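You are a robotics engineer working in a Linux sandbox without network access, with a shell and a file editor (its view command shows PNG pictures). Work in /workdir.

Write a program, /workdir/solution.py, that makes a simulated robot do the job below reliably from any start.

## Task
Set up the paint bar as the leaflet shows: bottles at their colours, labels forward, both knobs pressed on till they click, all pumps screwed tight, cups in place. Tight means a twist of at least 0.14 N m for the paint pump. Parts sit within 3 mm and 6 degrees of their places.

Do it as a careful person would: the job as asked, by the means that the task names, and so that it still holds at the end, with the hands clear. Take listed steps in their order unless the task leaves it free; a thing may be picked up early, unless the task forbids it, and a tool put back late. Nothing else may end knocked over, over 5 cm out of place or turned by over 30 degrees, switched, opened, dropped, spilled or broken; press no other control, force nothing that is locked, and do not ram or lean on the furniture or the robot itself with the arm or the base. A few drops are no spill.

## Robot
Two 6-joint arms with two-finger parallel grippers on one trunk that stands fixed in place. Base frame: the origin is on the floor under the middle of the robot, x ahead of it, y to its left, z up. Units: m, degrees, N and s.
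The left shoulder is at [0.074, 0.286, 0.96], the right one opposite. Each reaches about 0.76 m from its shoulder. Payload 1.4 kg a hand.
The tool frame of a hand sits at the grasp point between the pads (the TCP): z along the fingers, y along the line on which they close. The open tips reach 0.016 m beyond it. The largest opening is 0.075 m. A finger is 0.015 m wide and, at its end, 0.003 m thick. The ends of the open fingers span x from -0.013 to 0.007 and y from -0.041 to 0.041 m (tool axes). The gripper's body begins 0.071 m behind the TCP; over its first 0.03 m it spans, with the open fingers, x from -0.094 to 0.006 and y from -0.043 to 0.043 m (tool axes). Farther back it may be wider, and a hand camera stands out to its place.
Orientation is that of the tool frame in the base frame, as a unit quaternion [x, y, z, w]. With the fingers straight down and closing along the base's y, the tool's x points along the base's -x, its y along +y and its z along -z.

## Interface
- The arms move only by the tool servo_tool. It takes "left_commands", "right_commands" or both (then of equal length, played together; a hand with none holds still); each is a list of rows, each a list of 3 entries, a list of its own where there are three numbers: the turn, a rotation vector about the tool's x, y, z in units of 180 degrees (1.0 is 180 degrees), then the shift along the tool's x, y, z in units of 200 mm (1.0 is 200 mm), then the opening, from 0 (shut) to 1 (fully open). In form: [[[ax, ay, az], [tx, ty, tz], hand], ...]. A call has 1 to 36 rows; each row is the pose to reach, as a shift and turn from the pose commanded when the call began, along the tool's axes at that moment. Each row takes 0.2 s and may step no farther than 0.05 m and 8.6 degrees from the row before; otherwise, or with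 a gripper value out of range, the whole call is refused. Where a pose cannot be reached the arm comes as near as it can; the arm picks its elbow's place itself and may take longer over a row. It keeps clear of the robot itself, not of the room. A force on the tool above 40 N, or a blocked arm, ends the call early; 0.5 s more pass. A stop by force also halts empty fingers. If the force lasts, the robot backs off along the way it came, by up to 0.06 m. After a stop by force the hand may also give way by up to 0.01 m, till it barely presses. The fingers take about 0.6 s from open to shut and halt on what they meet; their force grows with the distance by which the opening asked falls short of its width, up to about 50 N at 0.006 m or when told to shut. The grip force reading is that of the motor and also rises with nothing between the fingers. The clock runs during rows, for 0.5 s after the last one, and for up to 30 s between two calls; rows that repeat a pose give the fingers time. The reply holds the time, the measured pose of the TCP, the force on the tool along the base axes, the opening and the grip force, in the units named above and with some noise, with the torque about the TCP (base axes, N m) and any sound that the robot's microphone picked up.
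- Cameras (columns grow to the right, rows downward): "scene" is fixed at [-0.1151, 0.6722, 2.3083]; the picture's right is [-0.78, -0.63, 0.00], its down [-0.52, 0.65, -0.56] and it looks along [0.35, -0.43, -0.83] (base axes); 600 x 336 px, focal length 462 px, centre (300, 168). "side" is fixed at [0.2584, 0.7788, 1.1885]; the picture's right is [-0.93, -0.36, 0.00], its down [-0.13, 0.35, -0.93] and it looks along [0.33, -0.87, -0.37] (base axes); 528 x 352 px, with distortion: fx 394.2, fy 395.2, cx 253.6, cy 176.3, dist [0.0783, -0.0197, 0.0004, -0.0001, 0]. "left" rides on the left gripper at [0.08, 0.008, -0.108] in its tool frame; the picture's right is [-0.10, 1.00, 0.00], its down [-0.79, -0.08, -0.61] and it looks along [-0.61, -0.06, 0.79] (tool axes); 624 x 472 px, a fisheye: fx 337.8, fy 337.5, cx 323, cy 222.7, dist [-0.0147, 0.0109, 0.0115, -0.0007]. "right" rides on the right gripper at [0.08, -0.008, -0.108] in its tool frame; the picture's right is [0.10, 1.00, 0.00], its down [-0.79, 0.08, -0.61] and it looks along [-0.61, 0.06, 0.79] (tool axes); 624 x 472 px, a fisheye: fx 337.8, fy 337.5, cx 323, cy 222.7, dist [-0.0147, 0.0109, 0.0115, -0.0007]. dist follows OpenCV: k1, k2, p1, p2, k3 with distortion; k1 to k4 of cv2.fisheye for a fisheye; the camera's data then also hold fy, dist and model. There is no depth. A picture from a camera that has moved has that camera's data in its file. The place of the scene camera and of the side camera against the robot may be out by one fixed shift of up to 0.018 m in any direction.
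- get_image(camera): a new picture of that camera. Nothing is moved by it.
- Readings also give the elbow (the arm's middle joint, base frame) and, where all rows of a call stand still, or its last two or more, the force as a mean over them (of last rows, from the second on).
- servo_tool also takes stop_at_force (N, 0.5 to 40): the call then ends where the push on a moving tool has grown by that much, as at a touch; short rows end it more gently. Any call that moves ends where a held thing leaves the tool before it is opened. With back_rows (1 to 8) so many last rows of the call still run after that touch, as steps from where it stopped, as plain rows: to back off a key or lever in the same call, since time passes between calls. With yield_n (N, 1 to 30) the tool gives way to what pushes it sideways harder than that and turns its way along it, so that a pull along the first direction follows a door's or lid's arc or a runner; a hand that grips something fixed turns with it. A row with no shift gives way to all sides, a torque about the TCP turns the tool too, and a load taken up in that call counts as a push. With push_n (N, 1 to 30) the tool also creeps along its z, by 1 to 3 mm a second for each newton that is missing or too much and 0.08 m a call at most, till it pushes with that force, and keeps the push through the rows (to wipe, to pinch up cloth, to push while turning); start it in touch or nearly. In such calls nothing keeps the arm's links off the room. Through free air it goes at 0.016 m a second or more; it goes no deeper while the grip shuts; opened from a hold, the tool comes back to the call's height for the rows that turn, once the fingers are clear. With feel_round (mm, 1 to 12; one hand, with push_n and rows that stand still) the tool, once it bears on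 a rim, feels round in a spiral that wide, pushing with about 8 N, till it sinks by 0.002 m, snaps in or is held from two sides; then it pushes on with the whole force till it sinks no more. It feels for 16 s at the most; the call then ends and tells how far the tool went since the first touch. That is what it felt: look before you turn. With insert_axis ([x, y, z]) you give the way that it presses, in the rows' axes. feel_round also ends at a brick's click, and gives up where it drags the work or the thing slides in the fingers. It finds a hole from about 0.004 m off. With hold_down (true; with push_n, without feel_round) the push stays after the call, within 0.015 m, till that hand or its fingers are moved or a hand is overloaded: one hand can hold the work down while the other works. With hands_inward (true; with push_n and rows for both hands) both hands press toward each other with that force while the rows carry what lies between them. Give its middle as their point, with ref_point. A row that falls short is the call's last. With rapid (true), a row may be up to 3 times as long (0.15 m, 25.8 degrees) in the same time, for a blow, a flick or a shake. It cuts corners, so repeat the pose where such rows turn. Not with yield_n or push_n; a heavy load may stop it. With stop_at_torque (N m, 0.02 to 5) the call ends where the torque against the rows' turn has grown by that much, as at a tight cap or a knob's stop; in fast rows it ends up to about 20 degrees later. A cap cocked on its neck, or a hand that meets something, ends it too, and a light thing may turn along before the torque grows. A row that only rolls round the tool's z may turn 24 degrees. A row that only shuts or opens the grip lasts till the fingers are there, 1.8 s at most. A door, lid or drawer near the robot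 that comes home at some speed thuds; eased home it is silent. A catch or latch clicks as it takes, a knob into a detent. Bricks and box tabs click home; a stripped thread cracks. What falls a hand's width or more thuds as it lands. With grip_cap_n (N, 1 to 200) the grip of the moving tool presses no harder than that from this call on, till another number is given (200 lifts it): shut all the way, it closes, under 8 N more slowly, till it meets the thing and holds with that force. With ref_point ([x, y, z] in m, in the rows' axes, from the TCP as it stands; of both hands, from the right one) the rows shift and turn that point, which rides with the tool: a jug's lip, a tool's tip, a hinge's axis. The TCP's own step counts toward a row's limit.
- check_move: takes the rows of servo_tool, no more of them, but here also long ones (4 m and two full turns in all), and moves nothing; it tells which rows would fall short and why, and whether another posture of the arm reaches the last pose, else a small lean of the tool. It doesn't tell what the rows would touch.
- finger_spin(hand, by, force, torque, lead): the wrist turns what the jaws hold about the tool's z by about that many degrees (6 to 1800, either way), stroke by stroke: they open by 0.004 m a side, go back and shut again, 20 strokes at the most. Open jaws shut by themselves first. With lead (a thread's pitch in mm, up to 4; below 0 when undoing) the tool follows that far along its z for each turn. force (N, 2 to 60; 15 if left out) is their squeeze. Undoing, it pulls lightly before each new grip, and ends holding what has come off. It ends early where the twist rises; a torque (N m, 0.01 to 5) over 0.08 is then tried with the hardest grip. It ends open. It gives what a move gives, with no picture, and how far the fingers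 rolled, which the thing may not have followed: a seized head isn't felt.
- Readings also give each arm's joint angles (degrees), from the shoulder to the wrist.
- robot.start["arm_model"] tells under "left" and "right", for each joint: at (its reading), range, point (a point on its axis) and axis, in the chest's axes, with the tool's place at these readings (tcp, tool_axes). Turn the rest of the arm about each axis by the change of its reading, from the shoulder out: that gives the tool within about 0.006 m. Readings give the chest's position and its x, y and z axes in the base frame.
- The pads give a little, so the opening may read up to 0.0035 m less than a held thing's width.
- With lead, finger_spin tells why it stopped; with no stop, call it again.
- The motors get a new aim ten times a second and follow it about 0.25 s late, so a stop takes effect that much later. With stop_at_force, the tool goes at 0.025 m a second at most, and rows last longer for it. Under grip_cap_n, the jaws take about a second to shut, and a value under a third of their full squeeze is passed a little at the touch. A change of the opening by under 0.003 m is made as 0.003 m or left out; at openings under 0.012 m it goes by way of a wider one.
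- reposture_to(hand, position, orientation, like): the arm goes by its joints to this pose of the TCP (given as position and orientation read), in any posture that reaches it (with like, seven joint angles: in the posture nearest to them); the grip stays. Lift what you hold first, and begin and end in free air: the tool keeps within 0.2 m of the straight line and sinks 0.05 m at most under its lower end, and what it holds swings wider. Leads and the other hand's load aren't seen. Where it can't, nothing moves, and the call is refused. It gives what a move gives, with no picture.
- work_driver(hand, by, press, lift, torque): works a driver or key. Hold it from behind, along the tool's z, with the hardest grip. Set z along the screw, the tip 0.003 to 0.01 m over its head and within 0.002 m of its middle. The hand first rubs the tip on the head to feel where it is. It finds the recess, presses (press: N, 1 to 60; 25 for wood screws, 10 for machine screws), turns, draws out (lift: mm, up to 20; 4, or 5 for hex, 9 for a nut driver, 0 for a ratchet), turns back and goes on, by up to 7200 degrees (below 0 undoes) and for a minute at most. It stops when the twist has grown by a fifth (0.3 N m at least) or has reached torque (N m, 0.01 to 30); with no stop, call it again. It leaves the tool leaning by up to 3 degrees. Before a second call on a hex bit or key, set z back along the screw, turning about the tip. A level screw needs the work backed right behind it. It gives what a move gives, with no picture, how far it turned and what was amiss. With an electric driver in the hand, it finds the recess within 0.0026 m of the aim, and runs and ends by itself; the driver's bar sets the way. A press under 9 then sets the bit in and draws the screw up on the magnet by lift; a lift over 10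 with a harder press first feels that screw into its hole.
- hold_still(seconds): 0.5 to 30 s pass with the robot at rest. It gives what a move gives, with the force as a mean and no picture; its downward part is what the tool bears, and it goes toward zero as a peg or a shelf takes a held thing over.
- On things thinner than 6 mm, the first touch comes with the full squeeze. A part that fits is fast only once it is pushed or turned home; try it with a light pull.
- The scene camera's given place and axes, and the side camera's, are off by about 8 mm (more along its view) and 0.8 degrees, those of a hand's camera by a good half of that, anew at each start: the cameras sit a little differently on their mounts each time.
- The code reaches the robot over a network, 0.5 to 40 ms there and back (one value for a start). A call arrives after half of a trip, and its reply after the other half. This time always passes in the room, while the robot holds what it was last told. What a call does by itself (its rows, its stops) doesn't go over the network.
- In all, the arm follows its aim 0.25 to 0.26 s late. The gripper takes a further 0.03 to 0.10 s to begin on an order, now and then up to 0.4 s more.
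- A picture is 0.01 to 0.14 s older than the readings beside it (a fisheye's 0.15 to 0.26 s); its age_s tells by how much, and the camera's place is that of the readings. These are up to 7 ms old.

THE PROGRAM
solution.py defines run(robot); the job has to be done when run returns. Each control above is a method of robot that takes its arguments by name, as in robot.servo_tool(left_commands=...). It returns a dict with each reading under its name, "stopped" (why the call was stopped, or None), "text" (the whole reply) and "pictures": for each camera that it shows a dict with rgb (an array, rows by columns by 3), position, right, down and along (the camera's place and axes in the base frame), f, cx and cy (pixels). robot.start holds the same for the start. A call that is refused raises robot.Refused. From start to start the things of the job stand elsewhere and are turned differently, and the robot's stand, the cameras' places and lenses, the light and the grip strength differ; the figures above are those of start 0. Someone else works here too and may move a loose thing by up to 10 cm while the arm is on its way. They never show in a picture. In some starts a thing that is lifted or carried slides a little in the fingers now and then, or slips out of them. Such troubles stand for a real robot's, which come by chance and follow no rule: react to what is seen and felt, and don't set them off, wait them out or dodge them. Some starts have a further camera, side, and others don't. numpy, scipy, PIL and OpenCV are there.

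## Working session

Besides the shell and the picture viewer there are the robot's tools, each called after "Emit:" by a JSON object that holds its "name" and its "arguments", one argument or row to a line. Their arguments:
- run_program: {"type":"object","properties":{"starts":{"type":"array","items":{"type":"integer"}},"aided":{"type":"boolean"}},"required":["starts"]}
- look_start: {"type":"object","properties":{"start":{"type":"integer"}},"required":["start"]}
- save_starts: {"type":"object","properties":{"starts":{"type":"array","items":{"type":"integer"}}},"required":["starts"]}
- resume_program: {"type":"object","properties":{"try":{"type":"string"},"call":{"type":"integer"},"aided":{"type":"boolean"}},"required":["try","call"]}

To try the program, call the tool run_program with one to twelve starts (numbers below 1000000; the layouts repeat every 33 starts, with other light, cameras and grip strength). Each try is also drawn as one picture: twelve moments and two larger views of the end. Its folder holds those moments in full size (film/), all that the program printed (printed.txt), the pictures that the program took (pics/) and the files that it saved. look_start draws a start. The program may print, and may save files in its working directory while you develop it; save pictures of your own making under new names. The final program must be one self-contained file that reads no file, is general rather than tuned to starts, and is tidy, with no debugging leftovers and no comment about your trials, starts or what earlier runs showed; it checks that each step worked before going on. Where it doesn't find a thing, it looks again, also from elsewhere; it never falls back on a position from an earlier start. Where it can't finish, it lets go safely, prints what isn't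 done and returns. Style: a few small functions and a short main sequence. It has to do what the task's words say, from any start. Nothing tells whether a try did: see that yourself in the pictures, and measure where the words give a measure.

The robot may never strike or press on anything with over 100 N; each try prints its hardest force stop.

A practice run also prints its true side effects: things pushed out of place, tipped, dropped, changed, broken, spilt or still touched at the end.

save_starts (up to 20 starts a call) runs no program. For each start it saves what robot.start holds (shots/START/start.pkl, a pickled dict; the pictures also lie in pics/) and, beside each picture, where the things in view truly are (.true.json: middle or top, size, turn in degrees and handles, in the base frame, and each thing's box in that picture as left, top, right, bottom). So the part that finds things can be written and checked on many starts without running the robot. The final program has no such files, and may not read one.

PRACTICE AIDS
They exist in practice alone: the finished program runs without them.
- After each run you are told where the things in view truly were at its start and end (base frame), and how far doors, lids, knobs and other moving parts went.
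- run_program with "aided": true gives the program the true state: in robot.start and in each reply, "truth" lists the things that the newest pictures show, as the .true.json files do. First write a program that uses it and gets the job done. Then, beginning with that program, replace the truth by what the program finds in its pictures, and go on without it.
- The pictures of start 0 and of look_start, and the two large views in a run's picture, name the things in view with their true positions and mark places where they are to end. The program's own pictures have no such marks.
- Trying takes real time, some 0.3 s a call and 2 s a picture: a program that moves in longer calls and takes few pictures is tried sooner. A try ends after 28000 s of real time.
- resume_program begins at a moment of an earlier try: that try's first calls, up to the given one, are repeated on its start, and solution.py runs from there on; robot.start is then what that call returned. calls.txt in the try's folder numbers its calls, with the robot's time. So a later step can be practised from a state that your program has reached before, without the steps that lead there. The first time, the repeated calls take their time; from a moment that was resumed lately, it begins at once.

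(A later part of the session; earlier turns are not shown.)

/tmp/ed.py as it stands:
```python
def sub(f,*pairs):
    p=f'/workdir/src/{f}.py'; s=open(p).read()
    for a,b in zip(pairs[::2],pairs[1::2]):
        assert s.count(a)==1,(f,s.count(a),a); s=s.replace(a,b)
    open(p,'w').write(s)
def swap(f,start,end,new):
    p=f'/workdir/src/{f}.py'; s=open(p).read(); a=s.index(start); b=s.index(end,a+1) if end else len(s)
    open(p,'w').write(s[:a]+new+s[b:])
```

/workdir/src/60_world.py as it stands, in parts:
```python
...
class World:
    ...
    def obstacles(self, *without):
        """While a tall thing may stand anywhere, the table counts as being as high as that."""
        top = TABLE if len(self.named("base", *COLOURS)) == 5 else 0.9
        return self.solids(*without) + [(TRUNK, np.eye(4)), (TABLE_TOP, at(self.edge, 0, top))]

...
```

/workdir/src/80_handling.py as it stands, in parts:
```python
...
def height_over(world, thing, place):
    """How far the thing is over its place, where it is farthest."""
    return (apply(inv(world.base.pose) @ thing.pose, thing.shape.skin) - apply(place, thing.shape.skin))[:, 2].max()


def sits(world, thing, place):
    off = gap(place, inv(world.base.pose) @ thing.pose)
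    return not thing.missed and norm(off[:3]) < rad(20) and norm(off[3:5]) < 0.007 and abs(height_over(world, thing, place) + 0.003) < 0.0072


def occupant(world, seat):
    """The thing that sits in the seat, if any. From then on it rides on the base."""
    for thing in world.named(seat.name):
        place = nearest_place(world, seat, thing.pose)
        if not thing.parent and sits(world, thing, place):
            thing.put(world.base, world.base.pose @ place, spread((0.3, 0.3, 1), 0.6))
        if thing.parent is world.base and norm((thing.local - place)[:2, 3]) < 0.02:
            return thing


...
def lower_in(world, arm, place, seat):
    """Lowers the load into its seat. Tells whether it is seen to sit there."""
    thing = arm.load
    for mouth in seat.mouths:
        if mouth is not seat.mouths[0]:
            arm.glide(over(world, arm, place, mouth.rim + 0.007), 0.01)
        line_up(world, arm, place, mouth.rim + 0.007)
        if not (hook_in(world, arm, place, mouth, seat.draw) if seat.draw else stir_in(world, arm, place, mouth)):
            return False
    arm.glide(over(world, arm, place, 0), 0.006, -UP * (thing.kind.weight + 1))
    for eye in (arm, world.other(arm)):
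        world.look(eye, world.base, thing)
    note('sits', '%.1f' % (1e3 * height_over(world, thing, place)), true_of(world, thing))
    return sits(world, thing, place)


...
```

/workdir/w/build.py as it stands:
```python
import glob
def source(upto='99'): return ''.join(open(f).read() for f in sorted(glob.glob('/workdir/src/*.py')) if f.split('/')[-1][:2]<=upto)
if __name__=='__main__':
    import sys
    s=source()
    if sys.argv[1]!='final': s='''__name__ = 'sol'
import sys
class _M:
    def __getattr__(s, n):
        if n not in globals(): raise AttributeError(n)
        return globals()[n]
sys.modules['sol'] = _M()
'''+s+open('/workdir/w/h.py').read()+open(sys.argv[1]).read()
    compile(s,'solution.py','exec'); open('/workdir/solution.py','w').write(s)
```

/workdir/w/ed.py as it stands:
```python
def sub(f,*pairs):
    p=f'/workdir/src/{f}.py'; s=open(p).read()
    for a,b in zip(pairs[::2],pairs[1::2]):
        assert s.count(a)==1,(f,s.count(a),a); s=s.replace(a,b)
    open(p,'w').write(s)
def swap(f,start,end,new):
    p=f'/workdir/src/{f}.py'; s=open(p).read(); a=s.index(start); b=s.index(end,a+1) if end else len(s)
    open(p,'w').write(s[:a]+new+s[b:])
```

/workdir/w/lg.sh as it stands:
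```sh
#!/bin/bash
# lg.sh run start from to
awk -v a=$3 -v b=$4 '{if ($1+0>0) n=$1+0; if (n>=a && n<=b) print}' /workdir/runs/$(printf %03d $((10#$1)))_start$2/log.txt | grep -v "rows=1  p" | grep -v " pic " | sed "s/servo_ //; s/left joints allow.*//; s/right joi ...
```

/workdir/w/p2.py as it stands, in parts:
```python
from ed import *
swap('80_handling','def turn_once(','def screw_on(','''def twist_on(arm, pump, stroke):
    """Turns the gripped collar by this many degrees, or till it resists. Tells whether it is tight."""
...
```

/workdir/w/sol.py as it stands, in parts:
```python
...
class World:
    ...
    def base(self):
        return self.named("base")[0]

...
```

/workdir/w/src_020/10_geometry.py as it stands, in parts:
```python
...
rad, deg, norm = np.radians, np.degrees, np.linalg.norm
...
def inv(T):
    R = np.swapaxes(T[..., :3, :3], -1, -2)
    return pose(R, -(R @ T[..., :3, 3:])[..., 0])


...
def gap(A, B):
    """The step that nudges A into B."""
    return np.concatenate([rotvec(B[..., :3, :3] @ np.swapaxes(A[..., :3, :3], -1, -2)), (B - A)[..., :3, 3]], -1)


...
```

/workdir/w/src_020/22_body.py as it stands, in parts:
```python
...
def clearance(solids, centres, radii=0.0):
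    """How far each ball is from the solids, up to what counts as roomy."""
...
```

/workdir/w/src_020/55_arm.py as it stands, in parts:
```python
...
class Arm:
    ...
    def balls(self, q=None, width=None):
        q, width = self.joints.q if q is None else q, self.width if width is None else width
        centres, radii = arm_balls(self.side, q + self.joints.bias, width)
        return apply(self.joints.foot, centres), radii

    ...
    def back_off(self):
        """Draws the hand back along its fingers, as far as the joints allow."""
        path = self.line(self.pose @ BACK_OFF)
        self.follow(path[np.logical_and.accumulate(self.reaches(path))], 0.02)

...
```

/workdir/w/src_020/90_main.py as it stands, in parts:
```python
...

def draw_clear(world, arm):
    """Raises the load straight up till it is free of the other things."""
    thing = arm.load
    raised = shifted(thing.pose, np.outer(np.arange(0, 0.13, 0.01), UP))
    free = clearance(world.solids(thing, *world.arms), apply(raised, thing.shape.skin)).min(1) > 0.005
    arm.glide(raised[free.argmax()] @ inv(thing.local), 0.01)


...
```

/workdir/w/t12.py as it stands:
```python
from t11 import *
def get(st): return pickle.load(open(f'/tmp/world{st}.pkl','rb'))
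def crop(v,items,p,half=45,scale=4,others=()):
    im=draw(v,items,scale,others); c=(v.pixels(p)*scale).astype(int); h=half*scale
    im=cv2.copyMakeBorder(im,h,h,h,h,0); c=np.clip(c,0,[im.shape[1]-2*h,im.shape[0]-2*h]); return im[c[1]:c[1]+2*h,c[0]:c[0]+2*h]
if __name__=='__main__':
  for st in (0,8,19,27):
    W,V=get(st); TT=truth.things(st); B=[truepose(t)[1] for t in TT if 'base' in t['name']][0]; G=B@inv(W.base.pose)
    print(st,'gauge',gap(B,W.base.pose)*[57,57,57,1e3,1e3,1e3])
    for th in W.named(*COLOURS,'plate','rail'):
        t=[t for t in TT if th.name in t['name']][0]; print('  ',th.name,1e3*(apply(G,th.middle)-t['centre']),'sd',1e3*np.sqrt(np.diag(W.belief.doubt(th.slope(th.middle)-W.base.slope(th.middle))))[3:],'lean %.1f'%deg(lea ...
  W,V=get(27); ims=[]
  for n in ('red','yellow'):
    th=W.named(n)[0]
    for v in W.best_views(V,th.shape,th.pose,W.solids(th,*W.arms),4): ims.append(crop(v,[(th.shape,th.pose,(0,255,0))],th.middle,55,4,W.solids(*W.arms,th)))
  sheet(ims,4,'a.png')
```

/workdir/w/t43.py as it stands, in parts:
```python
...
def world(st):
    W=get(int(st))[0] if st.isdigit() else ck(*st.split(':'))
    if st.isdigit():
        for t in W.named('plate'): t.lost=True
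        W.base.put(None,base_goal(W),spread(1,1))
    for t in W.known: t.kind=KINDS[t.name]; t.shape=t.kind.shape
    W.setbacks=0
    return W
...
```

```bash
cd /workdir/w; W=170 ./lg.sh 020 15 440 512 | tail -22; W=170 ./lg.sh 020 20 1100 1113 | tail -12;  W=170 ./lg.sh 020 20 1178 1186 | tail -8; W=170 ./lg.sh 020 15 1262 1274 | tail -12
```

```text
494 t=716.0 r rows=10 p=[416.3 63.9 915.8] F=[0.2, -1.1, -0.3] w=16.4 err=[-1.2 -1.1 2.5] 0.3 P[0. 0. 0.]
495 t=717.4 r rows=4 p=[417.6 65.1 915.4] F=[-0.5, -0.2, 3.5] w=16.4 err=[1.2 1.1 6.1] 1.1 P[-0. -0. -0.5]
# dip [3.4 3.2] [ 2. 4.7 -0.8]
496 t=718.5 r rows=3 p=[416.8 62.6 917.7] F=[0.1, -0.8, 0.3] w=16.4 err=[-1.1 -2.9 -2.5] 0.5 P[0. 0. 0.]
497 t=719.4 r rows=2 p=[412.1 66.1 918.9] F=[-0.1, -0.8, -0.1] w=16.4 err=[ 0.4 -2.7 -0.3] 0.3 
498 t=720.4 r rows=2 p=[408.1 72.2 920.5] F=[-0.5, -1.2, 0.0] w=16.4 err=[-1.8 1.7 1.3] 0.1 
499 t=721.3 r rows=2 p=[410.2 71.7 920.7] F=[-0.7, -0.1, 0.0] w=16.4 err=[0.3 1.2 1.6] 0.1 
500 t=723.5 r rows=8 p=[412. 71.2 915.5] F=[-0.5, -0.2, 2.8] w=16.4 err=[0.5 2.3 6.3] 1.0 P[-0. -0. -0.5]
# dip [-1.5 -1.5] [-4.1 -0.8 -0.6]
501 t=730.0 r rows=30 p=[413.6 70.6 914.7] F=[-1.1, -1.3, -0.4] w=16.4 
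502 t=736.5 r rows=30 p=[412.4 70.2 913.2] F=[1.4, 2.4, -1.7] w=16.4 
503 t=739.1 r rows=10 p=[414.6 69.2 912.4] F=[-1.5, -0.6, 0.9] w=16.4 err=[-1.5 2.8 -0.8] 0.6 P[0. 0. 0.]
504 t=740.4 r rows=4 p=[413.9 69.9 905.4] F=[-0.5, -1.0, -0.2] w=16.4 err=[-0.9 0.5 -3.7] 0.4 P[-0. -0. -0.5]
# dip [-2.1 1.6] [ -2.4 0.7 -10.9]
505 t=742.1 r rows=6 p=[413.1 69.7 896.2] F=[0.2, 1.8, 3.4] w=16.4 err=[0.1 2.2 4. ] 1.4 P[-0. -0. -1.]
# look 507 r bas 0.58/123(2) kno 0.71/12(0) red 0.48/50(2) yel 0.67/50(3) whi 0.62/56(3) pla 0.66/92(1)
# look 509 l bas 0.47/54(1) kno 0.80/20(2)
# sits 4.7 knob true [294.8 -13.1 15. ] yaw -135 tilt 90 z [0.742, 0.767] | mine [-143.1 30.9 145.9] yaw 69.9 tilt 1.6
510 t=745.6 r rows=5 p=[412.3 68. 925.8] F=[0.5, 0.1, -0.2] w=16.4 err=[-0.4 0.9 -1.6] 0.4 
# SETBACK the knob does not sit in its seat | insert < install
# [trouble510] call 510 t=746 cpu=49
# look 512 r kno 0.79/12(0) yel 0.64/52(3) whi 0.60/57(3) pla 0.62/115(1)
# look 1103 r pum 0.61/35(3)
1104 t=1548.6 r rows=3 p=[ 660.8 -321.1 786.6] F=[-1.2, -0.6, 0.1] w=20.0 err=[-1. -0.1 -1.9] 0.5 
1105 t=1549.6 r rows=2 p=[ 660.8 -326. 785.9] F=[1.1, -0.5, 0.8] w=20.0 err=[-0.9 -2. -2.7] 0.5 
# look 1107 r pum 0.66/27(3)
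1108 t=1551.6 r rows=3 p=[ 670.7 -325.8 771. ] F=[-1.5, 0.3, 0.1] w=20.0 err=[-0.5 -1. 2.2] 0.3 
1109 t=1552.5 r rows=2 p=[ 671.8 -326.6 768.5] F=[-0.3, 0.6, 0.6] w=20.0 err=[ 0.6 0.3 -0.5] 0.3 
1110 t=1553.8 r rows=1 {'grip_cap_n': 30} p=[ 669.9 -327.2 767.3] F=[-2.1, 0.9, 2.1] w=10.6 
1111 t=1554.5 r rows=1 {'grip_cap_n': 200} p=[ 670.7 -327.7 767.6] F=[0.5, 0.4, 0.2] w=20.5 
1112 t=1556.0 r rows=5 p=[ 653.5 -321. 801.3] F=[2.4, 0.1, -0.4] w=20.5 err=[ 0.4 -0. -1.6] 0.2 
# SETBACK the fingers missed the pump | shut < close_on < take < take < fetch < install
# [trouble1112] call 1112 t=1556 cpu=83
1113 t=1557.4 r rows=4 p=[ 612.2 -318.9 879.1] F=[1.1, 0.6, 0.0] w=20.5 err=[-1.6 0.8 -2.5] 0.3 
1181 t=1640.6 r rows=2 p=[ 667.9 -327.9 766. ] F=[0.2, -0.3, -0.1] w=20.2 err=[-2.6 -0.6 -2.7] 0.7 
1182 t=1641.5 r rows=2 p=[ 670.7 -326.6 768.2] F=[-0.6, 0.2, -0.2] w=20.2 err=[ 0.2 0.2 -0.5] 0.1 
1183 t=1642.7 r rows=1 {'grip_cap_n': 30} p=[ 670.7 -327.6 769. ] F=[2.6, 0.1, -0.3] w=10.3 
1184 t=1643.6 r rows=1 {'grip_cap_n': 200} p=[ 672.9 -325.7 770.7] F=[0.0, 1.2, 0.1] w=20.0 
1185 t=1645.0 r rows=4 p=[ 655.8 -318. 807. ] F=[1.4, 0.7, -0.7] w=20.0 err=[0.9 1.3 1.2] 0.6 
# SETBACK the fingers missed the pump | shut < close_on < take < take < fetch < install
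# [trouble1185] call 1185 t=1645 cpu=89
1186 t=1646.3 r rows=4 p=[ 615.6 -316.3 888.1] F=[0.5, -0.5, -0.5] w=20.0 err=[-0.5 0.6 0.8] 0.2 
# look 1264 r pum 0.37/30!(1)
1265 t=1836.1 r rows=3 p=[ 531.6 -495.7 811.1] F=[1.5, 0.5, 0.6] w=27.5 err=[ 1.3 -1.3 4.3] 0.5 
1266 t=1837.1 r rows=2 p=[ 528.5 -490.9 801.1] F=[-1.1, 0.6, 0.2] w=27.5 err=[-2.2 2.3 -5.6] 0.9 
# look 1268 r 
1269 t=1838.8 r rows=2 p=[ 534.5 -492.9 795.7] F=[0.4, -2.1, 3.6] w=27.5 err=[ 3.3 -1.8 8.6] 0.9 
1270 t=1839.9 r rows=3 p=[ 534.3 -490.8 795. ] F=[-0.1, -1.0, 4.9] w=27.5 err=[ 2.5 -1. 7.9] 1.2 
1271 t=1840.9 r rows=2 p=[ 534.2 -490.9 795. ] F=[-1.7, -0.3, 3.6] w=27.5 err=[ 2.4 -1. 8. ] 0.9 
1272 t=1841.8 r rows=2 p=[ 534.5 -491.1 794.3] F=[0.2, -2.5, 7.4] w=27.5 
1273 t=1843.0 r rows=3 p=[ 534.9 -490.8 794.9] F=[-1.6, -0.2, 4.1] w=27.5 err=[ 3.2 -0.9 7.9] 1.1 
# SETBACK the right arm has met something | review < follow < _f < glide < settle < reach_for < take < take < fetch < install
# [trouble1273] call 1273 t=1843 cpu=101
1274 t=1844.2 r rows=3 p=[ 504.2 -513.9 794.1] F=[1.3, -0.4, -1.5] w=27.5 err=[ -4.9 3.3 -15.7] 2.2 
```

```bash
cd /workdir/w; cat > p3.py <<'EOF'
from ed import *
swap('80_handling','def sits(','def occupant(','''def sits(world, thing, place, proud=0.0):
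    """Whether the thing is seen at its place, or at most this proud of it."""
    off, height = gap(place, inv(world.base.pose) @ thing.pose), height_over(world, thing, place)
    return not thing.missed and norm(off[:3]) < rad(20) and norm(off[3:5]) < 0.007 and -0.01 < height < max(proud, 0.0042)


''')
sub('80_handling','''    return sits(world, thing, place)
''','''    return sits(world, thing, place, seat.mouths[-1].rim / 3)
''')
sub('90_main','''                draw_clear(world, arm)
''','''                draw_clear(world, arm)
        elif clearance(world.obstacles(arm), *arm.balls()).min() < 0.003:
            arm.back_off()
''')
EOF
python p3.py; timeout 500 python dry.py 8 2>&1 | cut -c1-700; cd ..; rm -rf w/src_021; cp -r src w/src_021; python w/build.py w/e3.py
```

```text
8 ra:l1.7/t30/w46 ba:r1.9/t0/w16 wh:l1.8/t44/w22 ye:l1.4/t30/w22 re:l2.9/t60/w22 bl:l1.9/t44/w22 pl:r1.7/t10/w42 kn:r2.6/t13/w18 kn:l0.9/t15/w0 kn:r2.7/t46/w18 kn:r0.8/t10/w0 pu:r1.9/t30/w33 (l140) (l150) (l150) (r140) (r150) pu:r3.0/t18/w21 pu:r2.8/t21/w33 (r160) (r200) (r160) (r200) pu:r3.0/t42/w18 pu:r5.0/t41/w33 (r200) (r200) (r160) (r200) pu:r5.7/t57/w6 pu:r2.2/t50/w33 (r220) (r220) (r180) (r200) ra:l3.1/t44/w32 cu:l2.5/t45/w38 cu:l2.1/t45/w38 cu:l2.1/t29/w38 cu:l2.1/t30/w38 | sim 1384 s, 699 calls, cpu 46
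```

Emit:
{"name": "run_program", "arguments": {
  "starts": [21,22,23,24,25,26,27,28,29,30],
  "aided": true
}}

```text
start 21: the program ran to its end; ended at 581 s after 477 calls; force stops 0; side effects: none; picture: runs/021_start21/film.png
truly, at the start (base frame, m): paint bar base middle [0.562, 0.024, 0.816], turned -92.0 degrees; white paint bottle middle [0.616, 0.309, 0.814], turned -171.0 degrees; portion cup middle [0.46, 0.413, 0.762], turned -90.0 degrees; yellow paint bottle middle [0.535, 0.325, 0.814], turned -94.0 degrees; portion cup middle [0.46, 0.333, 0.762], turned -90.0 degrees; red paint bottle middle [0.715, 0.374, 0.808], turned -93.0 degrees; portion cup middle [0.373, 0.443, 0.762], turned -65.0 degrees; blue paint bottle middle [0.563, 0.423, 0.814], turned -74.0 degrees; portion cup middle [0.371, 0.301, 0.762], turned 149.0 degrees; neck plate middle [0.509, -0.206, 0.758], turned 2.0 degrees; cup rail middle [0.51, 0.237, 0.754], turned 0.0 degrees; paint pump middle [0.419, -0.408, 0.755], turned -8.0 degrees; paint pump middle [0.484, -0.369, 0.823], turned 2.0 degrees; paint pump middle [0.556, -0.366, 0.823], turned 2.0 degrees; paint pump middle [0.677, -0.322, 0.762], turned -102.0 degrees; post knob middle [0.364, -0.287, 0.755], turned -44.0 degrees
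truly, at the end (base frame, m): paint bar base middle [0.562, 0.024, 0.816], turned -92.0 degrees; white paint bottle middle [0.616, 0.309, 0.814], turned -171.0 degrees; portion cup middle [0.46, 0.413, 0.762], turned -90.0 degrees; yellow paint bottle middle [0.535, 0.325, 0.814], turned -94.0 degrees; portion cup middle [0.46, 0.333, 0.762], turned -90.0 degrees; red paint bottle middle [0.715, 0.374, 0.808], turned -93.0 degrees; portion cup middle [0.373, 0.443, 0.762], turned -65.0 degrees; blue paint bottle middle [0.563, 0.423, 0.814], turned -74.0 degrees; portion cup middle [0.371, 0.301, 0.762], turned 149.0 degrees; neck plate middle [0.509, -0.206, 0.758], turned 2.0 degrees; cup rail middle [0.51, 0.237, 0.754], turned 0.0 degrees; paint pump middle [0.419, -0.408, 0.755], turned -8.0 degrees; paint pump middle [0.484, -0.369, 0.823], turned 2.0 degrees; paint pump middle [0.556, -0.366, 0.823], turned 2.0 degrees; paint pump middle [0.677, -0.322, 0.762], turned -102.0 degrees; post knob middle [0.364, -0.287, 0.755], turned -44.0 degrees
missing [('pump', 1)] su76 
SETBACK 77 the base is out of reach 
SETBACK 127 the base is out of reach 
SETBACK 177 the base is out of reach 
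SETBACK 227 the base is out of reach 
SETBACK 277 the base is out of reach 
SETBACK 327 the base is out of reach 
SETBACK 377 the base is out of reach 
SETBACK 427 the base is out of reach 
SETBACK 477 the base is out of reach en477 
undone ['white', 'yellow', 'red', 'blue', 'plate', 'knob', 'knob', 'pump', 'pump', 'pump', 'pump', 'rail', 'cup', 'cup', 'cup', 'cup'] cpu 62

start 22: the program ran to its end; ended at 2018 s after 1502 calls; force stops 0; side effects: none; picture: runs/021_start22/film.png
truly, at the start (base frame, m): paint bar base middle [0.543, -0.079, 0.816], turned -86.0 degrees; white paint bottle middle [0.718, 0.222, 0.808], turned 26.0 degrees; portion cup middle [0.46, 0.313, 0.762], turned -90.0 degrees; yellow paint bottle middle [0.533, 0.215, 0.814], turned -154.0 degrees; portion cup middle [0.46, 0.233, 0.762], turned -90.0 degrees; red paint bottle middle [0.625, 0.313, 0.814], turned -87.0 degrees; portion cup middle [0.403, 0.304, 0.762], turned -169.0 degrees; blue paint bottle middle [0.535, 0.313, 0.814], turned -96.0 degrees; portion cup middle [0.39, 0.233, 0.762], turned -90.0 degrees; neck plate middle [0.522, -0.312, 0.758], turned -2.0 degrees; cup rail middle [0.51, 0.137, 0.754], turned 0.0 degrees; paint pump middle [0.385, -0.431, 0.758], turned -158.0 degrees; paint pump middle [0.5, -0.445, 0.761], turned -95.0 degrees; paint pump middle [0.573, -0.509, 0.761], turned -107.0 degrees; paint pump middle [0.641, -0.407, 0.761], turned -54.0 degrees; post knob middle [0.414, -0.377, 0.761], turned -92.0 degrees
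truly, at the end (base frame, m): paint bar base middle [0.403, -0.086, 0.816], turned -90.0 degrees; white paint bottle middle [0.434, 0.014, 0.816], turned -91.0 degrees; portion cup middle [0.377, -0.184, 0.778], turned -92.0 degrees; yellow paint bottle middle [0.434, -0.053, 0.816], turned -91.0 degrees; portion cup middle [0.375, -0.053, 0.778], turned -121.0 degrees; red paint bottle middle [0.434, -0.119, 0.816], turned -91.0 degrees; portion cup middle [0.375, -0.118, 0.778], turned 127.0 degrees; blue paint bottle middle [0.434, -0.185, 0.816], turned -91.0 degrees; portion cup middle [0.374, 0.014, 0.778], turned -26.0 degrees; neck plate middle [0.434, -0.086, 0.861], turned 90.0 degrees; cup rail middle [0.376, -0.085, 0.766], turned 90.0 degrees; paint pump middle [0.432, 0.018, 0.842], turned -158.0 degrees; paint pump middle [0.437, -0.049, 0.842], turned 139.0 degrees; paint pump middle [0.429, -0.183, 0.842], turned -103.0 degrees; paint pump middle [0.437, -0.114, 0.842], turned 144.0 degrees; post knob middle [0.433, 0.057, 0.881], turned 28.0 degrees
su50 wh113 ye158 re197 bl249 pl291 kn345 kn406 pu577 pu774 pu948 pu1133 ra1179 cu1214 
SETBACK 1228 the left arm was stopped in row 6 (left hand): the held thing left the tool; the commanded pose is now the mea 
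SETBACK 1269 the cup is not to be seen over its seat cu1365 cu1404 
SETBACK 1409 the cup is not where it was cu1498 en1502 
undone [] cpu 119

start 23: the program ran to its end; ended at 2281 s after 1577 calls; force stops 0; side effects: none; picture: runs/021_start23/film.png
truly, at the start (base frame, m): paint bar base middle [0.495, -0.129, 0.816], turned 0.0 degrees; white paint bottle middle [0.625, 0.225, 0.814], turned -85.0 degrees; portion cup middle [0.468, 0.344, 0.762], turned 84.0 degrees; yellow paint bottle middle [0.535, 0.225, 0.814], turned -94.0 degrees; portion cup middle [0.456, 0.219, 0.762], turned 46.0 degrees; red paint bottle middle [0.625, 0.293, 0.814], turned -98.0 degrees; portion cup middle [0.409, 0.295, 0.762], turned -59.0 degrees; blue paint bottle middle [0.536, 0.329, 0.814], turned 50.0 degrees; portion cup middle [0.381, 0.206, 0.762], turned -22.0 degrees; neck plate middle [0.511, -0.298, 0.758], turned 0.0 degrees; cup rail middle [0.51, 0.137, 0.754], turned 0.0 degrees; paint pump middle [0.407, -0.43, 0.76], turned -103.0 degrees; paint pump middle [0.485, -0.515, 0.761], turned -127.0 degrees; paint pump middle [0.552, -0.4, 0.761], turned 167.0 degrees; paint pump middle [0.691, -0.453, 0.758], turned 107.0 degrees; post knob middle [0.359, -0.353, 0.755], turned 164.0 degrees
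truly, at the end (base frame, m): paint bar base middle [0.403, -0.076, 0.816], turned -91.0 degrees; white paint bottle middle [0.435, 0.023, 0.816], turned -92.0 degrees; portion cup middle [0.375, -0.174, 0.778], turned 109.0 degrees; yellow paint bottle middle [0.434, -0.044, 0.816], turned -92.0 degrees; portion cup middle [0.375, -0.107, 0.778], turned 0.0 degrees; red paint bottle middle [0.433, -0.109, 0.816], turned -92.0 degrees; portion cup middle [0.375, -0.043, 0.778], turned 56.0 degrees; blue paint bottle middle [0.433, -0.175, 0.816], turned -92.0 degrees; portion cup middle [0.377, 0.024, 0.778], turned 115.0 degrees; neck plate middle [0.435, -0.076, 0.861], turned 89.0 degrees; cup rail middle [0.375, -0.075, 0.766], turned 89.0 degrees; paint pump middle [0.437, -0.039, 0.842], turned 153.0 degrees; paint pump middle [0.437, -0.105, 0.842], turned 144.0 degrees; paint pump middle [0.434, 0.028, 0.842], turned -167.0 degrees; paint pump middle [0.434, -0.17, 0.842], turned 169.0 degrees; post knob middle [0.432, -0.219, 0.881], turned -144.0 degrees
missing [('pump', 1)] su78 wh142 ye188 re237 bl298 pl371 kn469 kn532 pu709 pu925 pu1128 
SETBACK 1128 no pump is to be seen pu1366 ra1406 cu1444 cu1481 cu1529 cu1574 en1577 
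undone [] cpu 135

start 24: the program ran to its end; ended at 2518 s after 1824 calls; force stops 0; side effects: none; picture: runs/021_start24/film.png
truly, at the start (base frame, m): paint bar base middle [0.551, -0.039, 0.816], turned -88.0 degrees; white paint bottle middle [0.62, 0.276, 0.814], turned -84.0 degrees; portion cup middle [0.452, 0.36, 0.762], turned -89.0 degrees; yellow paint bottle middle [0.53, 0.274, 0.814], turned -93.0 degrees; portion cup middle [0.455, 0.28, 0.762], turned -89.0 degrees; red paint bottle middle [0.722, 0.351, 0.808], turned -37.0 degrees; portion cup middle [0.382, 0.358, 0.762], turned -89.0 degrees; blue paint bottle middle [0.557, 0.37, 0.814], turned -36.0 degrees; portion cup middle [0.385, 0.278, 0.762], turned -89.0 degrees; neck plate middle [0.498, -0.268, 0.758], turned -1.0 degrees; cup rail middle [0.507, 0.185, 0.754], turned 1.0 degrees; paint pump middle [0.371, -0.465, 0.756], turned 47.0 degrees; paint pump middle [0.463, -0.388, 0.761], turned -71.0 degrees; paint pump middle [0.534, -0.431, 0.823], turned -1.0 degrees; paint pump middle [0.59, -0.35, 0.758], turned 125.0 degrees; post knob middle [0.437, -0.328, 0.755], turned -97.0 degrees
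truly, at the end (base frame, m): paint bar base middle [0.409, -0.043, 0.816], turned -90.0 degrees; white paint bottle middle [0.44, 0.056, 0.816], turned -92.0 degrees; portion cup middle [0.383, -0.142, 0.778], turned -33.0 degrees; yellow paint bottle middle [0.44, -0.01, 0.816], turned -91.0 degrees; portion cup middle [0.382, -0.075, 0.778], turned -142.0 degrees; red paint bottle middle [0.44, -0.076, 0.816], turned -92.0 degrees; portion cup middle [0.381, -0.01, 0.778], turned 17.0 degrees; blue paint bottle middle [0.44, -0.143, 0.816], turned -91.0 degrees; portion cup middle [0.381, 0.057, 0.778], turned -25.0 degrees; neck plate middle [0.439, -0.043, 0.861], turned 90.0 degrees; cup rail middle [0.382, -0.043, 0.766], turned 90.0 degrees; paint pump middle [0.439, -0.005, 0.842], turned -169.0 degrees; paint pump middle [0.439, -0.081, 0.842], turned -14.0 degrees; paint pump middle [0.445, 0.055, 0.842], turned 80.0 degrees; paint pump middle [0.435, -0.142, 0.842], turned -96.0 degrees; post knob middle [0.44, 0.1, 0.881], turned 136.0 degrees
su50 wh124 
SETBACK 137 the left arm was stopped in row 5 (left hand): the held thing left the tool; the commanded pose is now the mea ye231 re274 bl326 pl364 kn432 kn507 
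SETBACK 526 the pump is not where it was pu789 pu973 
SETBACK 991 the pump is not where it was 
SETBACK 1275 the right arm was stopped in row 10 (right hand): the held thing left the tool; the commanded pose is now the  pu1352 pu1535 ra1581 cu1619 cu1660 cu1727 
SETBACK 1733 the cup is not where it was cu1820 en1824 
undone [] cpu 152

start 25: the program ran to its end; ended at 2065 s after 1542 calls; force stops 0; side effects: none; picture: runs/021_start25/film.png
truly, at the start (base frame, m): paint bar base middle [0.547, 0.019, 0.816], turned -88.0 degrees; white paint bottle middle [0.625, 0.325, 0.814], turned -85.0 degrees; portion cup middle [0.46, 0.413, 0.762], turned -90.0 degrees; yellow paint bottle middle [0.535, 0.325, 0.814], turned -94.0 degrees; portion cup middle [0.46, 0.333, 0.762], turned -90.0 degrees; red paint bottle middle [0.706, 0.392, 0.808], turned -160.0 degrees; portion cup middle [0.367, 0.441, 0.762], turned 13.0 degrees; blue paint bottle middle [0.535, 0.413, 0.814], turned -96.0 degrees; portion cup middle [0.39, 0.333, 0.762], turned -90.0 degrees; neck plate middle [0.511, -0.198, 0.758], turned 0.0 degrees; cup rail middle [0.51, 0.237, 0.754], turned 0.0 degrees; paint pump middle [0.401, -0.411, 0.758], turned -91.0 degrees; paint pump middle [0.479, -0.36, 0.823], turned 0.0 degrees; paint pump middle [0.551, -0.36, 0.823], turned 0.0 degrees; paint pump middle [0.635, -0.314, 0.761], turned 179.0 degrees; post knob middle [0.45, -0.295, 0.755], turned -133.0 degrees
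truly, at the end (base frame, m): paint bar base middle [0.412, 0.017, 0.816], turned -91.0 degrees; white paint bottle middle [0.446, 0.115, 0.816], turned -93.0 degrees; portion cup middle [0.383, -0.081, 0.778], turned -157.0 degrees; yellow paint bottle middle [0.444, 0.049, 0.816], turned -93.0 degrees; portion cup middle [0.384, -0.015, 0.778], turned -130.0 degrees; red paint bottle middle [0.443, -0.017, 0.816], turned -93.0 degrees; portion cup middle [0.386, 0.117, 0.778], turned 57.0 degrees; blue paint bottle middle [0.441, -0.083, 0.816], turned -93.0 degrees; portion cup middle [0.385, 0.052, 0.778], turned -158.0 degrees; neck plate middle [0.444, 0.016, 0.861], turned 89.0 degrees; cup rail middle [0.385, 0.018, 0.766], turned 89.0 degrees; paint pump middle [0.447, -0.013, 0.842], turned 129.0 degrees; paint pump middle [0.45, 0.113, 0.842], turned 64.0 degrees; paint pump middle [0.449, 0.047, 0.842], turned 60.0 degrees; paint pump middle [0.442, -0.078, 0.842], turned 175.0 degrees; post knob middle [0.44, -0.127, 0.881], turned -100.0 degrees
su50 wh120 ye158 
SETBACK 195 the left arm cannot reach re288 bl340 pl375 kn440 kn553 pu720 pu874 pu1073 pu1254 ra1296 
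SETBACK 1310 the left arm was stopped in row 4 (left hand): the held thing left the tool; the commanded pose is now the mea 
SETBACK 1311 the left arm was stopped in row 1 (left hand): the held thing left the tool; the commanded pose is now the mea cu1418 cu1461 cu1500 cu1538 en1542 
undone [] cpu 106

start 26: the program ran to its end; ended at 2774 s after 1788 calls; force stops 0; side effects: none; picture: runs/021_start26/film.png
truly, at the start (base frame, m): paint bar base middle [0.557, -0.088, 0.816], turned -90.0 degrees; white paint bottle middle [0.625, 0.225, 0.814], turned -85.0 degrees; portion cup middle [0.46, 0.313, 0.762], turned -90.0 degrees; yellow paint bottle middle [0.535, 0.225, 0.814], turned -94.0 degrees; portion cup middle [0.46, 0.233, 0.762], turned -90.0 degrees; red paint bottle middle [0.625, 0.313, 0.814], turned -87.0 degrees; portion cup middle [0.361, 0.305, 0.762], turned -99.0 degrees; blue paint bottle middle [0.535, 0.313, 0.814], turned -96.0 degrees; portion cup middle [0.381, 0.204, 0.762], turned 115.0 degrees; neck plate middle [0.511, -0.298, 0.758], turned 0.0 degrees; cup rail middle [0.51, 0.137, 0.754], turned 0.0 degrees; paint pump middle [0.369, -0.408, 0.761], turned 72.0 degrees; paint pump middle [0.442, -0.486, 0.758], turned -73.0 degrees; paint pump middle [0.554, -0.404, 0.761], turned 54.0 degrees; paint pump middle [0.686, -0.462, 0.761], turned -39.0 degrees; post knob middle [0.369, -0.365, 0.755], turned -94.0 degrees
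truly, at the end (base frame, m): paint bar base middle [0.397, -0.081, 0.816], turned -90.0 degrees; white paint bottle middle [0.427, 0.019, 0.816], turned -91.0 degrees; portion cup middle [0.46, 0.313, 0.762], turned -90.0 degrees; yellow paint bottle middle [0.428, -0.047, 0.816], turned -91.0 degrees; portion cup middle [0.46, 0.233, 0.762], turned -90.0 degrees; red paint bottle middle [0.428, -0.114, 0.816], turned -91.0 degrees; portion cup middle [0.361, 0.305, 0.762], turned -100.0 degrees; blue paint bottle middle [0.428, -0.18, 0.816], turned -91.0 degrees; portion cup middle [0.381, 0.204, 0.762], turned 115.0 degrees; neck plate middle [0.427, -0.081, 0.861], turned 90.0 degrees; cup rail middle [0.51, 0.137, 0.754], turned 0.0 degrees; paint pump middle [0.425, 0.023, 0.842], turned -154.0 degrees; paint pump middle [0.431, -0.043, 0.842], turned 146.0 degrees; paint pump middle [0.43, -0.109, 0.842], turned 151.0 degrees; paint pump middle [0.553, -0.122, 0.755], turned -166.0 degrees; post knob middle [0.427, 0.063, 0.881], turned -146.0 degrees
missing [('pump', 1)] su74 wh141 ye182 re230 bl283 pl337 kn401 kn511 pu699 pu850 
SETBACK 1080 the right arm was stopped in row 3 (right hand): the held thing left the tool; the commanded pose is now the m missing [('pump', 1)] pu1157 
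SETBACK 1157 no pump is to be seen missing [('pump', 1)] 
SETBACK 1231 no pump is to be seen missing [('pump', 1)] 
SETBACK 1305 no pump is to be seen missing [('pump', 1)] 
SETBACK 1379 no pump is to be seen missing [('pump', 1)] 
SETBACK 1454 no pump is to be seen missing [('pump', 1)] 
SETBACK 1529 no pump is to be seen missing [('pump', 1)] 
SETBACK 1603 no pump is to be seen missing [('pump', 1)] 
SETBACK 1679 no pump is to be seen 
SETBACK 1770 the right arm finds no free way en1788 
undone ['pump', 'rail', 'cup', 'cup', 'cup', 'cup'] cpu 237

start 27: the program ran to its end; ended at 2244 s after 1640 calls; force stops 0; side effects: none; picture: runs/021_start27/film.png
truly, at the start (base frame, m): paint bar base middle [0.539, 0.071, 0.816], turned -86.0 degrees; white paint bottle middle [0.615, 0.36, 0.814], turned 7.0 degrees; portion cup middle [0.435, 0.462, 0.762], turned -88.0 degrees; yellow paint bottle middle [0.513, 0.376, 0.814], turned -92.0 degrees; portion cup middle [0.437, 0.382, 0.762], turned -88.0 degrees; red paint bottle middle [0.704, 0.363, 0.808], turned 112.0 degrees; portion cup middle [0.365, 0.46, 0.762], turned -88.0 degrees; blue paint bottle middle [0.51, 0.464, 0.814], turned -94.0 degrees; portion cup middle [0.367, 0.38, 0.762], turned -88.0 degrees; neck plate middle [0.511, -0.148, 0.758], turned 0.0 degrees; cup rail middle [0.447, 0.283, 0.754], turned -177.0 degrees; paint pump middle [0.509, -0.409, 0.757], turned -113.0 degrees; paint pump middle [0.495, -0.363, 0.758], turned -93.0 degrees; paint pump middle [0.532, -0.273, 0.761], turned -78.0 degrees; paint pump middle [0.626, -0.253, 0.761], turned -132.0 degrees; post knob middle [0.454, -0.192, 0.755], turned 59.0 degrees
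truly, at the end (base frame, m): paint bar base middle [0.407, 0.069, 0.816], turned -89.0 degrees; white paint bottle middle [0.437, 0.169, 0.816], turned -91.0 degrees; portion cup middle [0.38, -0.03, 0.778], turned -64.0 degrees; yellow paint bottle middle [0.438, 0.103, 0.816], turned -91.0 degrees; portion cup middle [0.38, 0.036, 0.778], turned -56.0 degrees; red paint bottle middle [0.439, 0.037, 0.816], turned -91.0 degrees; portion cup middle [0.379, 0.103, 0.778], turned -171.0 degrees; blue paint bottle middle [0.439, -0.029, 0.816], turned -91.0 degrees; portion cup middle [0.379, 0.168, 0.778], turned -149.0 degrees; neck plate middle [0.438, 0.069, 0.861], turned 91.0 degrees; cup rail middle [0.38, 0.07, 0.766], turned 91.0 degrees; paint pump middle [0.438, 0.031, 0.842], turned -2.0 degrees; paint pump middle [0.442, 0.167, 0.842], turned 78.0 degrees; paint pump middle [0.438, 0.108, 0.842], turned 174.0 degrees; paint pump middle [0.434, -0.029, 0.842], turned -94.0 degrees; post knob middle [0.44, -0.073, 0.881], turned 145.0 degrees
su50 wh114 ye154 re226 bl270 pl329 kn421 kn513 
SETBACK 531 the right arm has met something pu769 pu939 pu1145 
SETBACK 1193 the right arm has met something pu1410 ra1482 cu1521 cu1559 cu1602 cu1637 en1640 
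undone [] cpu 138

start 28: the program ran to its end; ended at 2112 s after 1559 calls; force stops 0; side effects: none; picture: runs/021_start28/film.png
truly, at the start (base frame, m): paint bar base middle [0.505, -0.083, 0.816], turned 178.0 degrees; white paint bottle middle [0.725, 0.327, 0.808], turned -176.0 degrees; portion cup middle [0.46, 0.363, 0.762], turned -90.0 degrees; yellow paint bottle middle [0.553, 0.262, 0.814], turned 96.0 degrees; portion cup middle [0.46, 0.283, 0.762], turned -90.0 degrees; red paint bottle middle [0.625, 0.363, 0.814], turned -87.0 degrees; portion cup middle [0.377, 0.338, 0.762], turned 73.0 degrees; blue paint bottle middle [0.534, 0.391, 0.814], turned -11.0 degrees; portion cup middle [0.39, 0.283, 0.762], turned -90.0 degrees; neck plate middle [0.511, -0.248, 0.758], turned 0.0 degrees; cup rail middle [0.468, 0.155, 0.754], turned 164.0 degrees; paint pump middle [0.407, -0.41, 0.823], turned 0.0 degrees; paint pump middle [0.479, -0.41, 0.823], turned 0.0 degrees; paint pump middle [0.587, -0.381, 0.761], turned 112.0 degrees; paint pump middle [0.711, -0.397, 0.755], turned 180.0 degrees; post knob middle [0.367, -0.33, 0.755], turned -177.0 degrees
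truly, at the end (base frame, m): paint bar base middle [0.407, -0.033, 0.816], turned -90.0 degrees; white paint bottle middle [0.438, 0.066, 0.816], turned -92.0 degrees; portion cup middle [0.46, 0.363, 0.762], turned -90.0 degrees; yellow paint bottle middle [0.438, 0.0, 0.816], turned -92.0 degrees; portion cup middle [0.46, 0.283, 0.762], turned -90.0 degrees; red paint bottle middle [0.438, -0.066, 0.816], turned -92.0 degrees; portion cup middle [0.377, 0.338, 0.762], turned 73.0 degrees; blue paint bottle middle [0.438, -0.132, 0.816], turned -89.0 degrees; portion cup middle [0.39, 0.283, 0.762], turned -90.0 degrees; neck plate middle [0.438, -0.032, 0.861], turned 90.0 degrees; cup rail middle [0.504, 0.187, 0.754], turned -179.0 degrees; paint pump middle [0.443, 0.064, 0.842], turned 70.0 degrees; paint pump middle [0.443, 0.0, 0.842], turned 90.0 degrees; paint pump middle [0.44, -0.061, 0.842], turned 156.0 degrees; paint pump middle [0.711, -0.397, 0.755], turned 180.0 degrees; post knob middle [0.438, 0.11, 0.881], turned -148.0 degrees
su50 wh178 
SETBACK 204 the yellow is the wrong way round ye290 re327 bl367 pl409 kn492 kn606 pu753 pu930 pu1104 
SETBACK 1108 there is no way to take the pump 
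SETBACK 1165 there is no way to take the pump 
SETBACK 1221 there is no way to take the pump 
SETBACK 1277 there is no way to take the pump 
SETBACK 1333 there is no way to take the pump 
SETBACK 1389 there is no way to take the pump 
SETBACK 1445 there is no way to take the pump 
SETBACK 1501 there is no way to take the pump 
SETBACK 1557 there is no way to take the pump en1559 
undone ['pump', 'rail', 'cup', 'cup', 'cup', 'cup'] cpu 119

start 29: the program ran to its end; ended at 1957 s after 1483 calls; force stops 0; side effects: none; picture: runs/021_start29/film.png
truly, at the start (base frame, m): paint bar base middle [0.519, -0.111, 0.816], turned 169.0 degrees; white paint bottle middle [0.72, 0.26, 0.808], turned -139.0 degrees; portion cup middle [0.448, 0.313, 0.762], turned -4.0 degrees; yellow paint bottle middle [0.532, 0.219, 0.814], turned -93.0 degrees; portion cup middle [0.457, 0.226, 0.762], turned -89.0 degrees; red paint bottle middle [0.621, 0.309, 0.814], turned -86.0 degrees; portion cup middle [0.363, 0.318, 0.762], turned -115.0 degrees; blue paint bottle middle [0.547, 0.335, 0.814], turned 122.0 degrees; portion cup middle [0.387, 0.225, 0.762], turned -89.0 degrees; neck plate middle [0.511, -0.298, 0.758], turned 0.0 degrees; cup rail middle [0.467, 0.134, 0.754], turned -2.0 degrees; paint pump middle [0.39, -0.492, 0.761], turned 100.0 degrees; paint pump middle [0.479, -0.46, 0.823], turned 0.0 degrees; paint pump middle [0.554, -0.424, 0.761], turned -45.0 degrees; paint pump middle [0.734, -0.447, 0.755], turned -22.0 degrees; post knob middle [0.425, -0.362, 0.755], turned 112.0 degrees
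truly, at the end (base frame, m): paint bar base middle [0.408, -0.083, 0.816], turned -90.0 degrees; white paint bottle middle [0.439, 0.016, 0.816], turned -92.0 degrees; portion cup middle [0.448, 0.313, 0.762], turned -4.0 degrees; yellow paint bottle middle [0.439, -0.05, 0.816], turned -92.0 degrees; portion cup middle [0.457, 0.226, 0.762], turned -89.0 degrees; red paint bottle middle [0.438, -0.116, 0.816], turned -92.0 degrees; portion cup middle [0.363, 0.318, 0.762], turned -115.0 degrees; blue paint bottle middle [0.438, -0.182, 0.816], turned -91.0 degrees; portion cup middle [0.387, 0.225, 0.762], turned -89.0 degrees; neck plate middle [0.439, -0.083, 0.861], turned 90.0 degrees; cup rail middle [0.467, 0.134, 0.754], turned -2.0 degrees; paint pump middle [0.441, -0.045, 0.842], turned 152.0 degrees; paint pump middle [0.444, 0.016, 0.842], turned 86.0 degrees; paint pump middle [0.442, -0.112, 0.842], turned 141.0 degrees; paint pump middle [0.466, -0.417, 0.761], turned -95.0 degrees; post knob middle [0.438, -0.226, 0.881], turned -146.0 degrees
su50 
SETBACK 97 the white is not to be seen over its seat wh204 ye247 re290 bl384 pl428 kn493 kn559 pu731 pu937 pu1119 
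SETBACK 1138 the right arm finds no free way 
SETBACK 1168 the right arm finds no free way 
SETBACK 1198 the right arm finds no free way 
SETBACK 1228 the right arm finds no free way 
SETBACK 1258 the right arm finds no free way 
SETBACK 1288 the right arm finds no free way 
SETBACK 1318 the right arm finds no free way 
SETBACK 1348 the right arm finds no free way 
SETBACK 1378 the right arm finds no free way 
SETBACK 1378 the right arm finds no free way 
SETBACK 1408 the right arm finds no free way 
SETBACK 1438 the right arm finds no free way en1483 
undone ['pump', 'rail', 'cup', 'cup', 'cup', 'cup'] cpu 142

start 30: the program ran to its end; ended at 2652 s after 2054 calls; force stops 0; side effects: pb cup2 is still touched; picture: runs/021_start30/film.png
truly, at the start (base frame, m): paint bar base middle [0.576, 0.072, 0.816], turned -89.0 degrees; white paint bottle middle [0.719, 0.362, 0.808], turned -176.0 degrees; portion cup middle [0.46, 0.463, 0.762], turned -90.0 degrees; yellow paint bottle middle [0.535, 0.375, 0.814], turned -94.0 degrees; portion cup middle [0.46, 0.383, 0.762], turned -90.0 degrees; red paint bottle middle [0.723, 0.454, 0.808], turned 58.0 degrees; portion cup middle [0.398, 0.462, 0.762], turned 56.0 degrees; blue paint bottle middle [0.535, 0.463, 0.814], turned -96.0 degrees; portion cup middle [0.39, 0.383, 0.762], turned -90.0 degrees; neck plate middle [0.511, -0.148, 0.758], turned 0.0 degrees; cup rail middle [0.51, 0.287, 0.754], turned 0.0 degrees; paint pump middle [0.387, -0.257, 0.761], turned 85.0 degrees; paint pump middle [0.442, -0.362, 0.753], turned -77.0 degrees; paint pump middle [0.624, -0.343, 0.755], turned -12.0 degrees; paint pump middle [0.665, -0.259, 0.761], turned -126.0 degrees; post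 knob middle [0.405, -0.217, 0.761], turned -90.0 degrees
truly, at the end (base frame, m): paint bar base middle [0.401, 0.069, 0.816], turned -91.0 degrees; white paint bottle middle [0.433, 0.167, 0.816], turned -92.0 degrees; portion cup middle [0.372, 0.037, 0.778], turned -160.0 degrees; yellow paint bottle middle [0.432, 0.101, 0.816], turned -92.0 degrees; portion cup middle [0.372, -0.028, 0.778], turned -140.0 degrees; red paint bottle middle [0.432, 0.036, 0.816], turned -92.0 degrees; portion cup middle [0.356, 0.108, 0.794], turned 103.0 degrees; blue paint bottle middle [0.431, -0.031, 0.816], turned -92.0 degrees; portion cup middle [0.39, 0.383, 0.762], turned -90.0 degrees; neck plate middle [0.433, 0.068, 0.861], turned 89.0 degrees; cup rail middle [0.373, 0.07, 0.766], turned -91.0 degrees; paint pump middle [0.431, 0.106, 0.842], turned -171.0 degrees; paint pump middle [0.431, 0.172, 0.842], turned -158.0 degrees; paint pump middle [0.435, -0.027, 0.842], turned 134.0 degrees; paint pump middle [0.435, 0.04, 0.842], turned 142.0 degrees; post knob middle [0.434, 0.211, 0.881], turned -2.0 degrees
su50 wh120 ye159 re236 bl280 pl379 kn446 
SETBACK 465 the knob is not where it was kn616 pu820 pu1018 pu1215 pu1397 ra1440 cu1478 cu1513 
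SETBACK 1567 the left arm has met something 
SETBACK 1598 there is no room for the cup 
SETBACK 1628 there is no room for the cup 
SETBACK 1659 there is no room for the cup 
SETBACK 1689 there is no room for the cup 
SETBACK 1720 there is no room for the cup 
SETBACK 1751 there is no room for the cup 
SETBACK 1782 there is no room for the cup 
SETBACK 1812 there is no room for the cup 
SETBACK 1812 there is no room for the cup 
SETBACK 1842 there is no room for the cup 
SETBACK 1872 there is no room for the cup 
SETBACK 1903 there is no room for the cup 
SETBACK 1934 there is no room for the cup 
SETBACK 1964 there is no room for the cup 
SETBACK 1994 there is no room for the cup 
SETBACK 2024 there is no room for the cup 
SETBACK 2054 there is no room for the cup en2054 
undone ['cup', 'cup'] cpu 134
```

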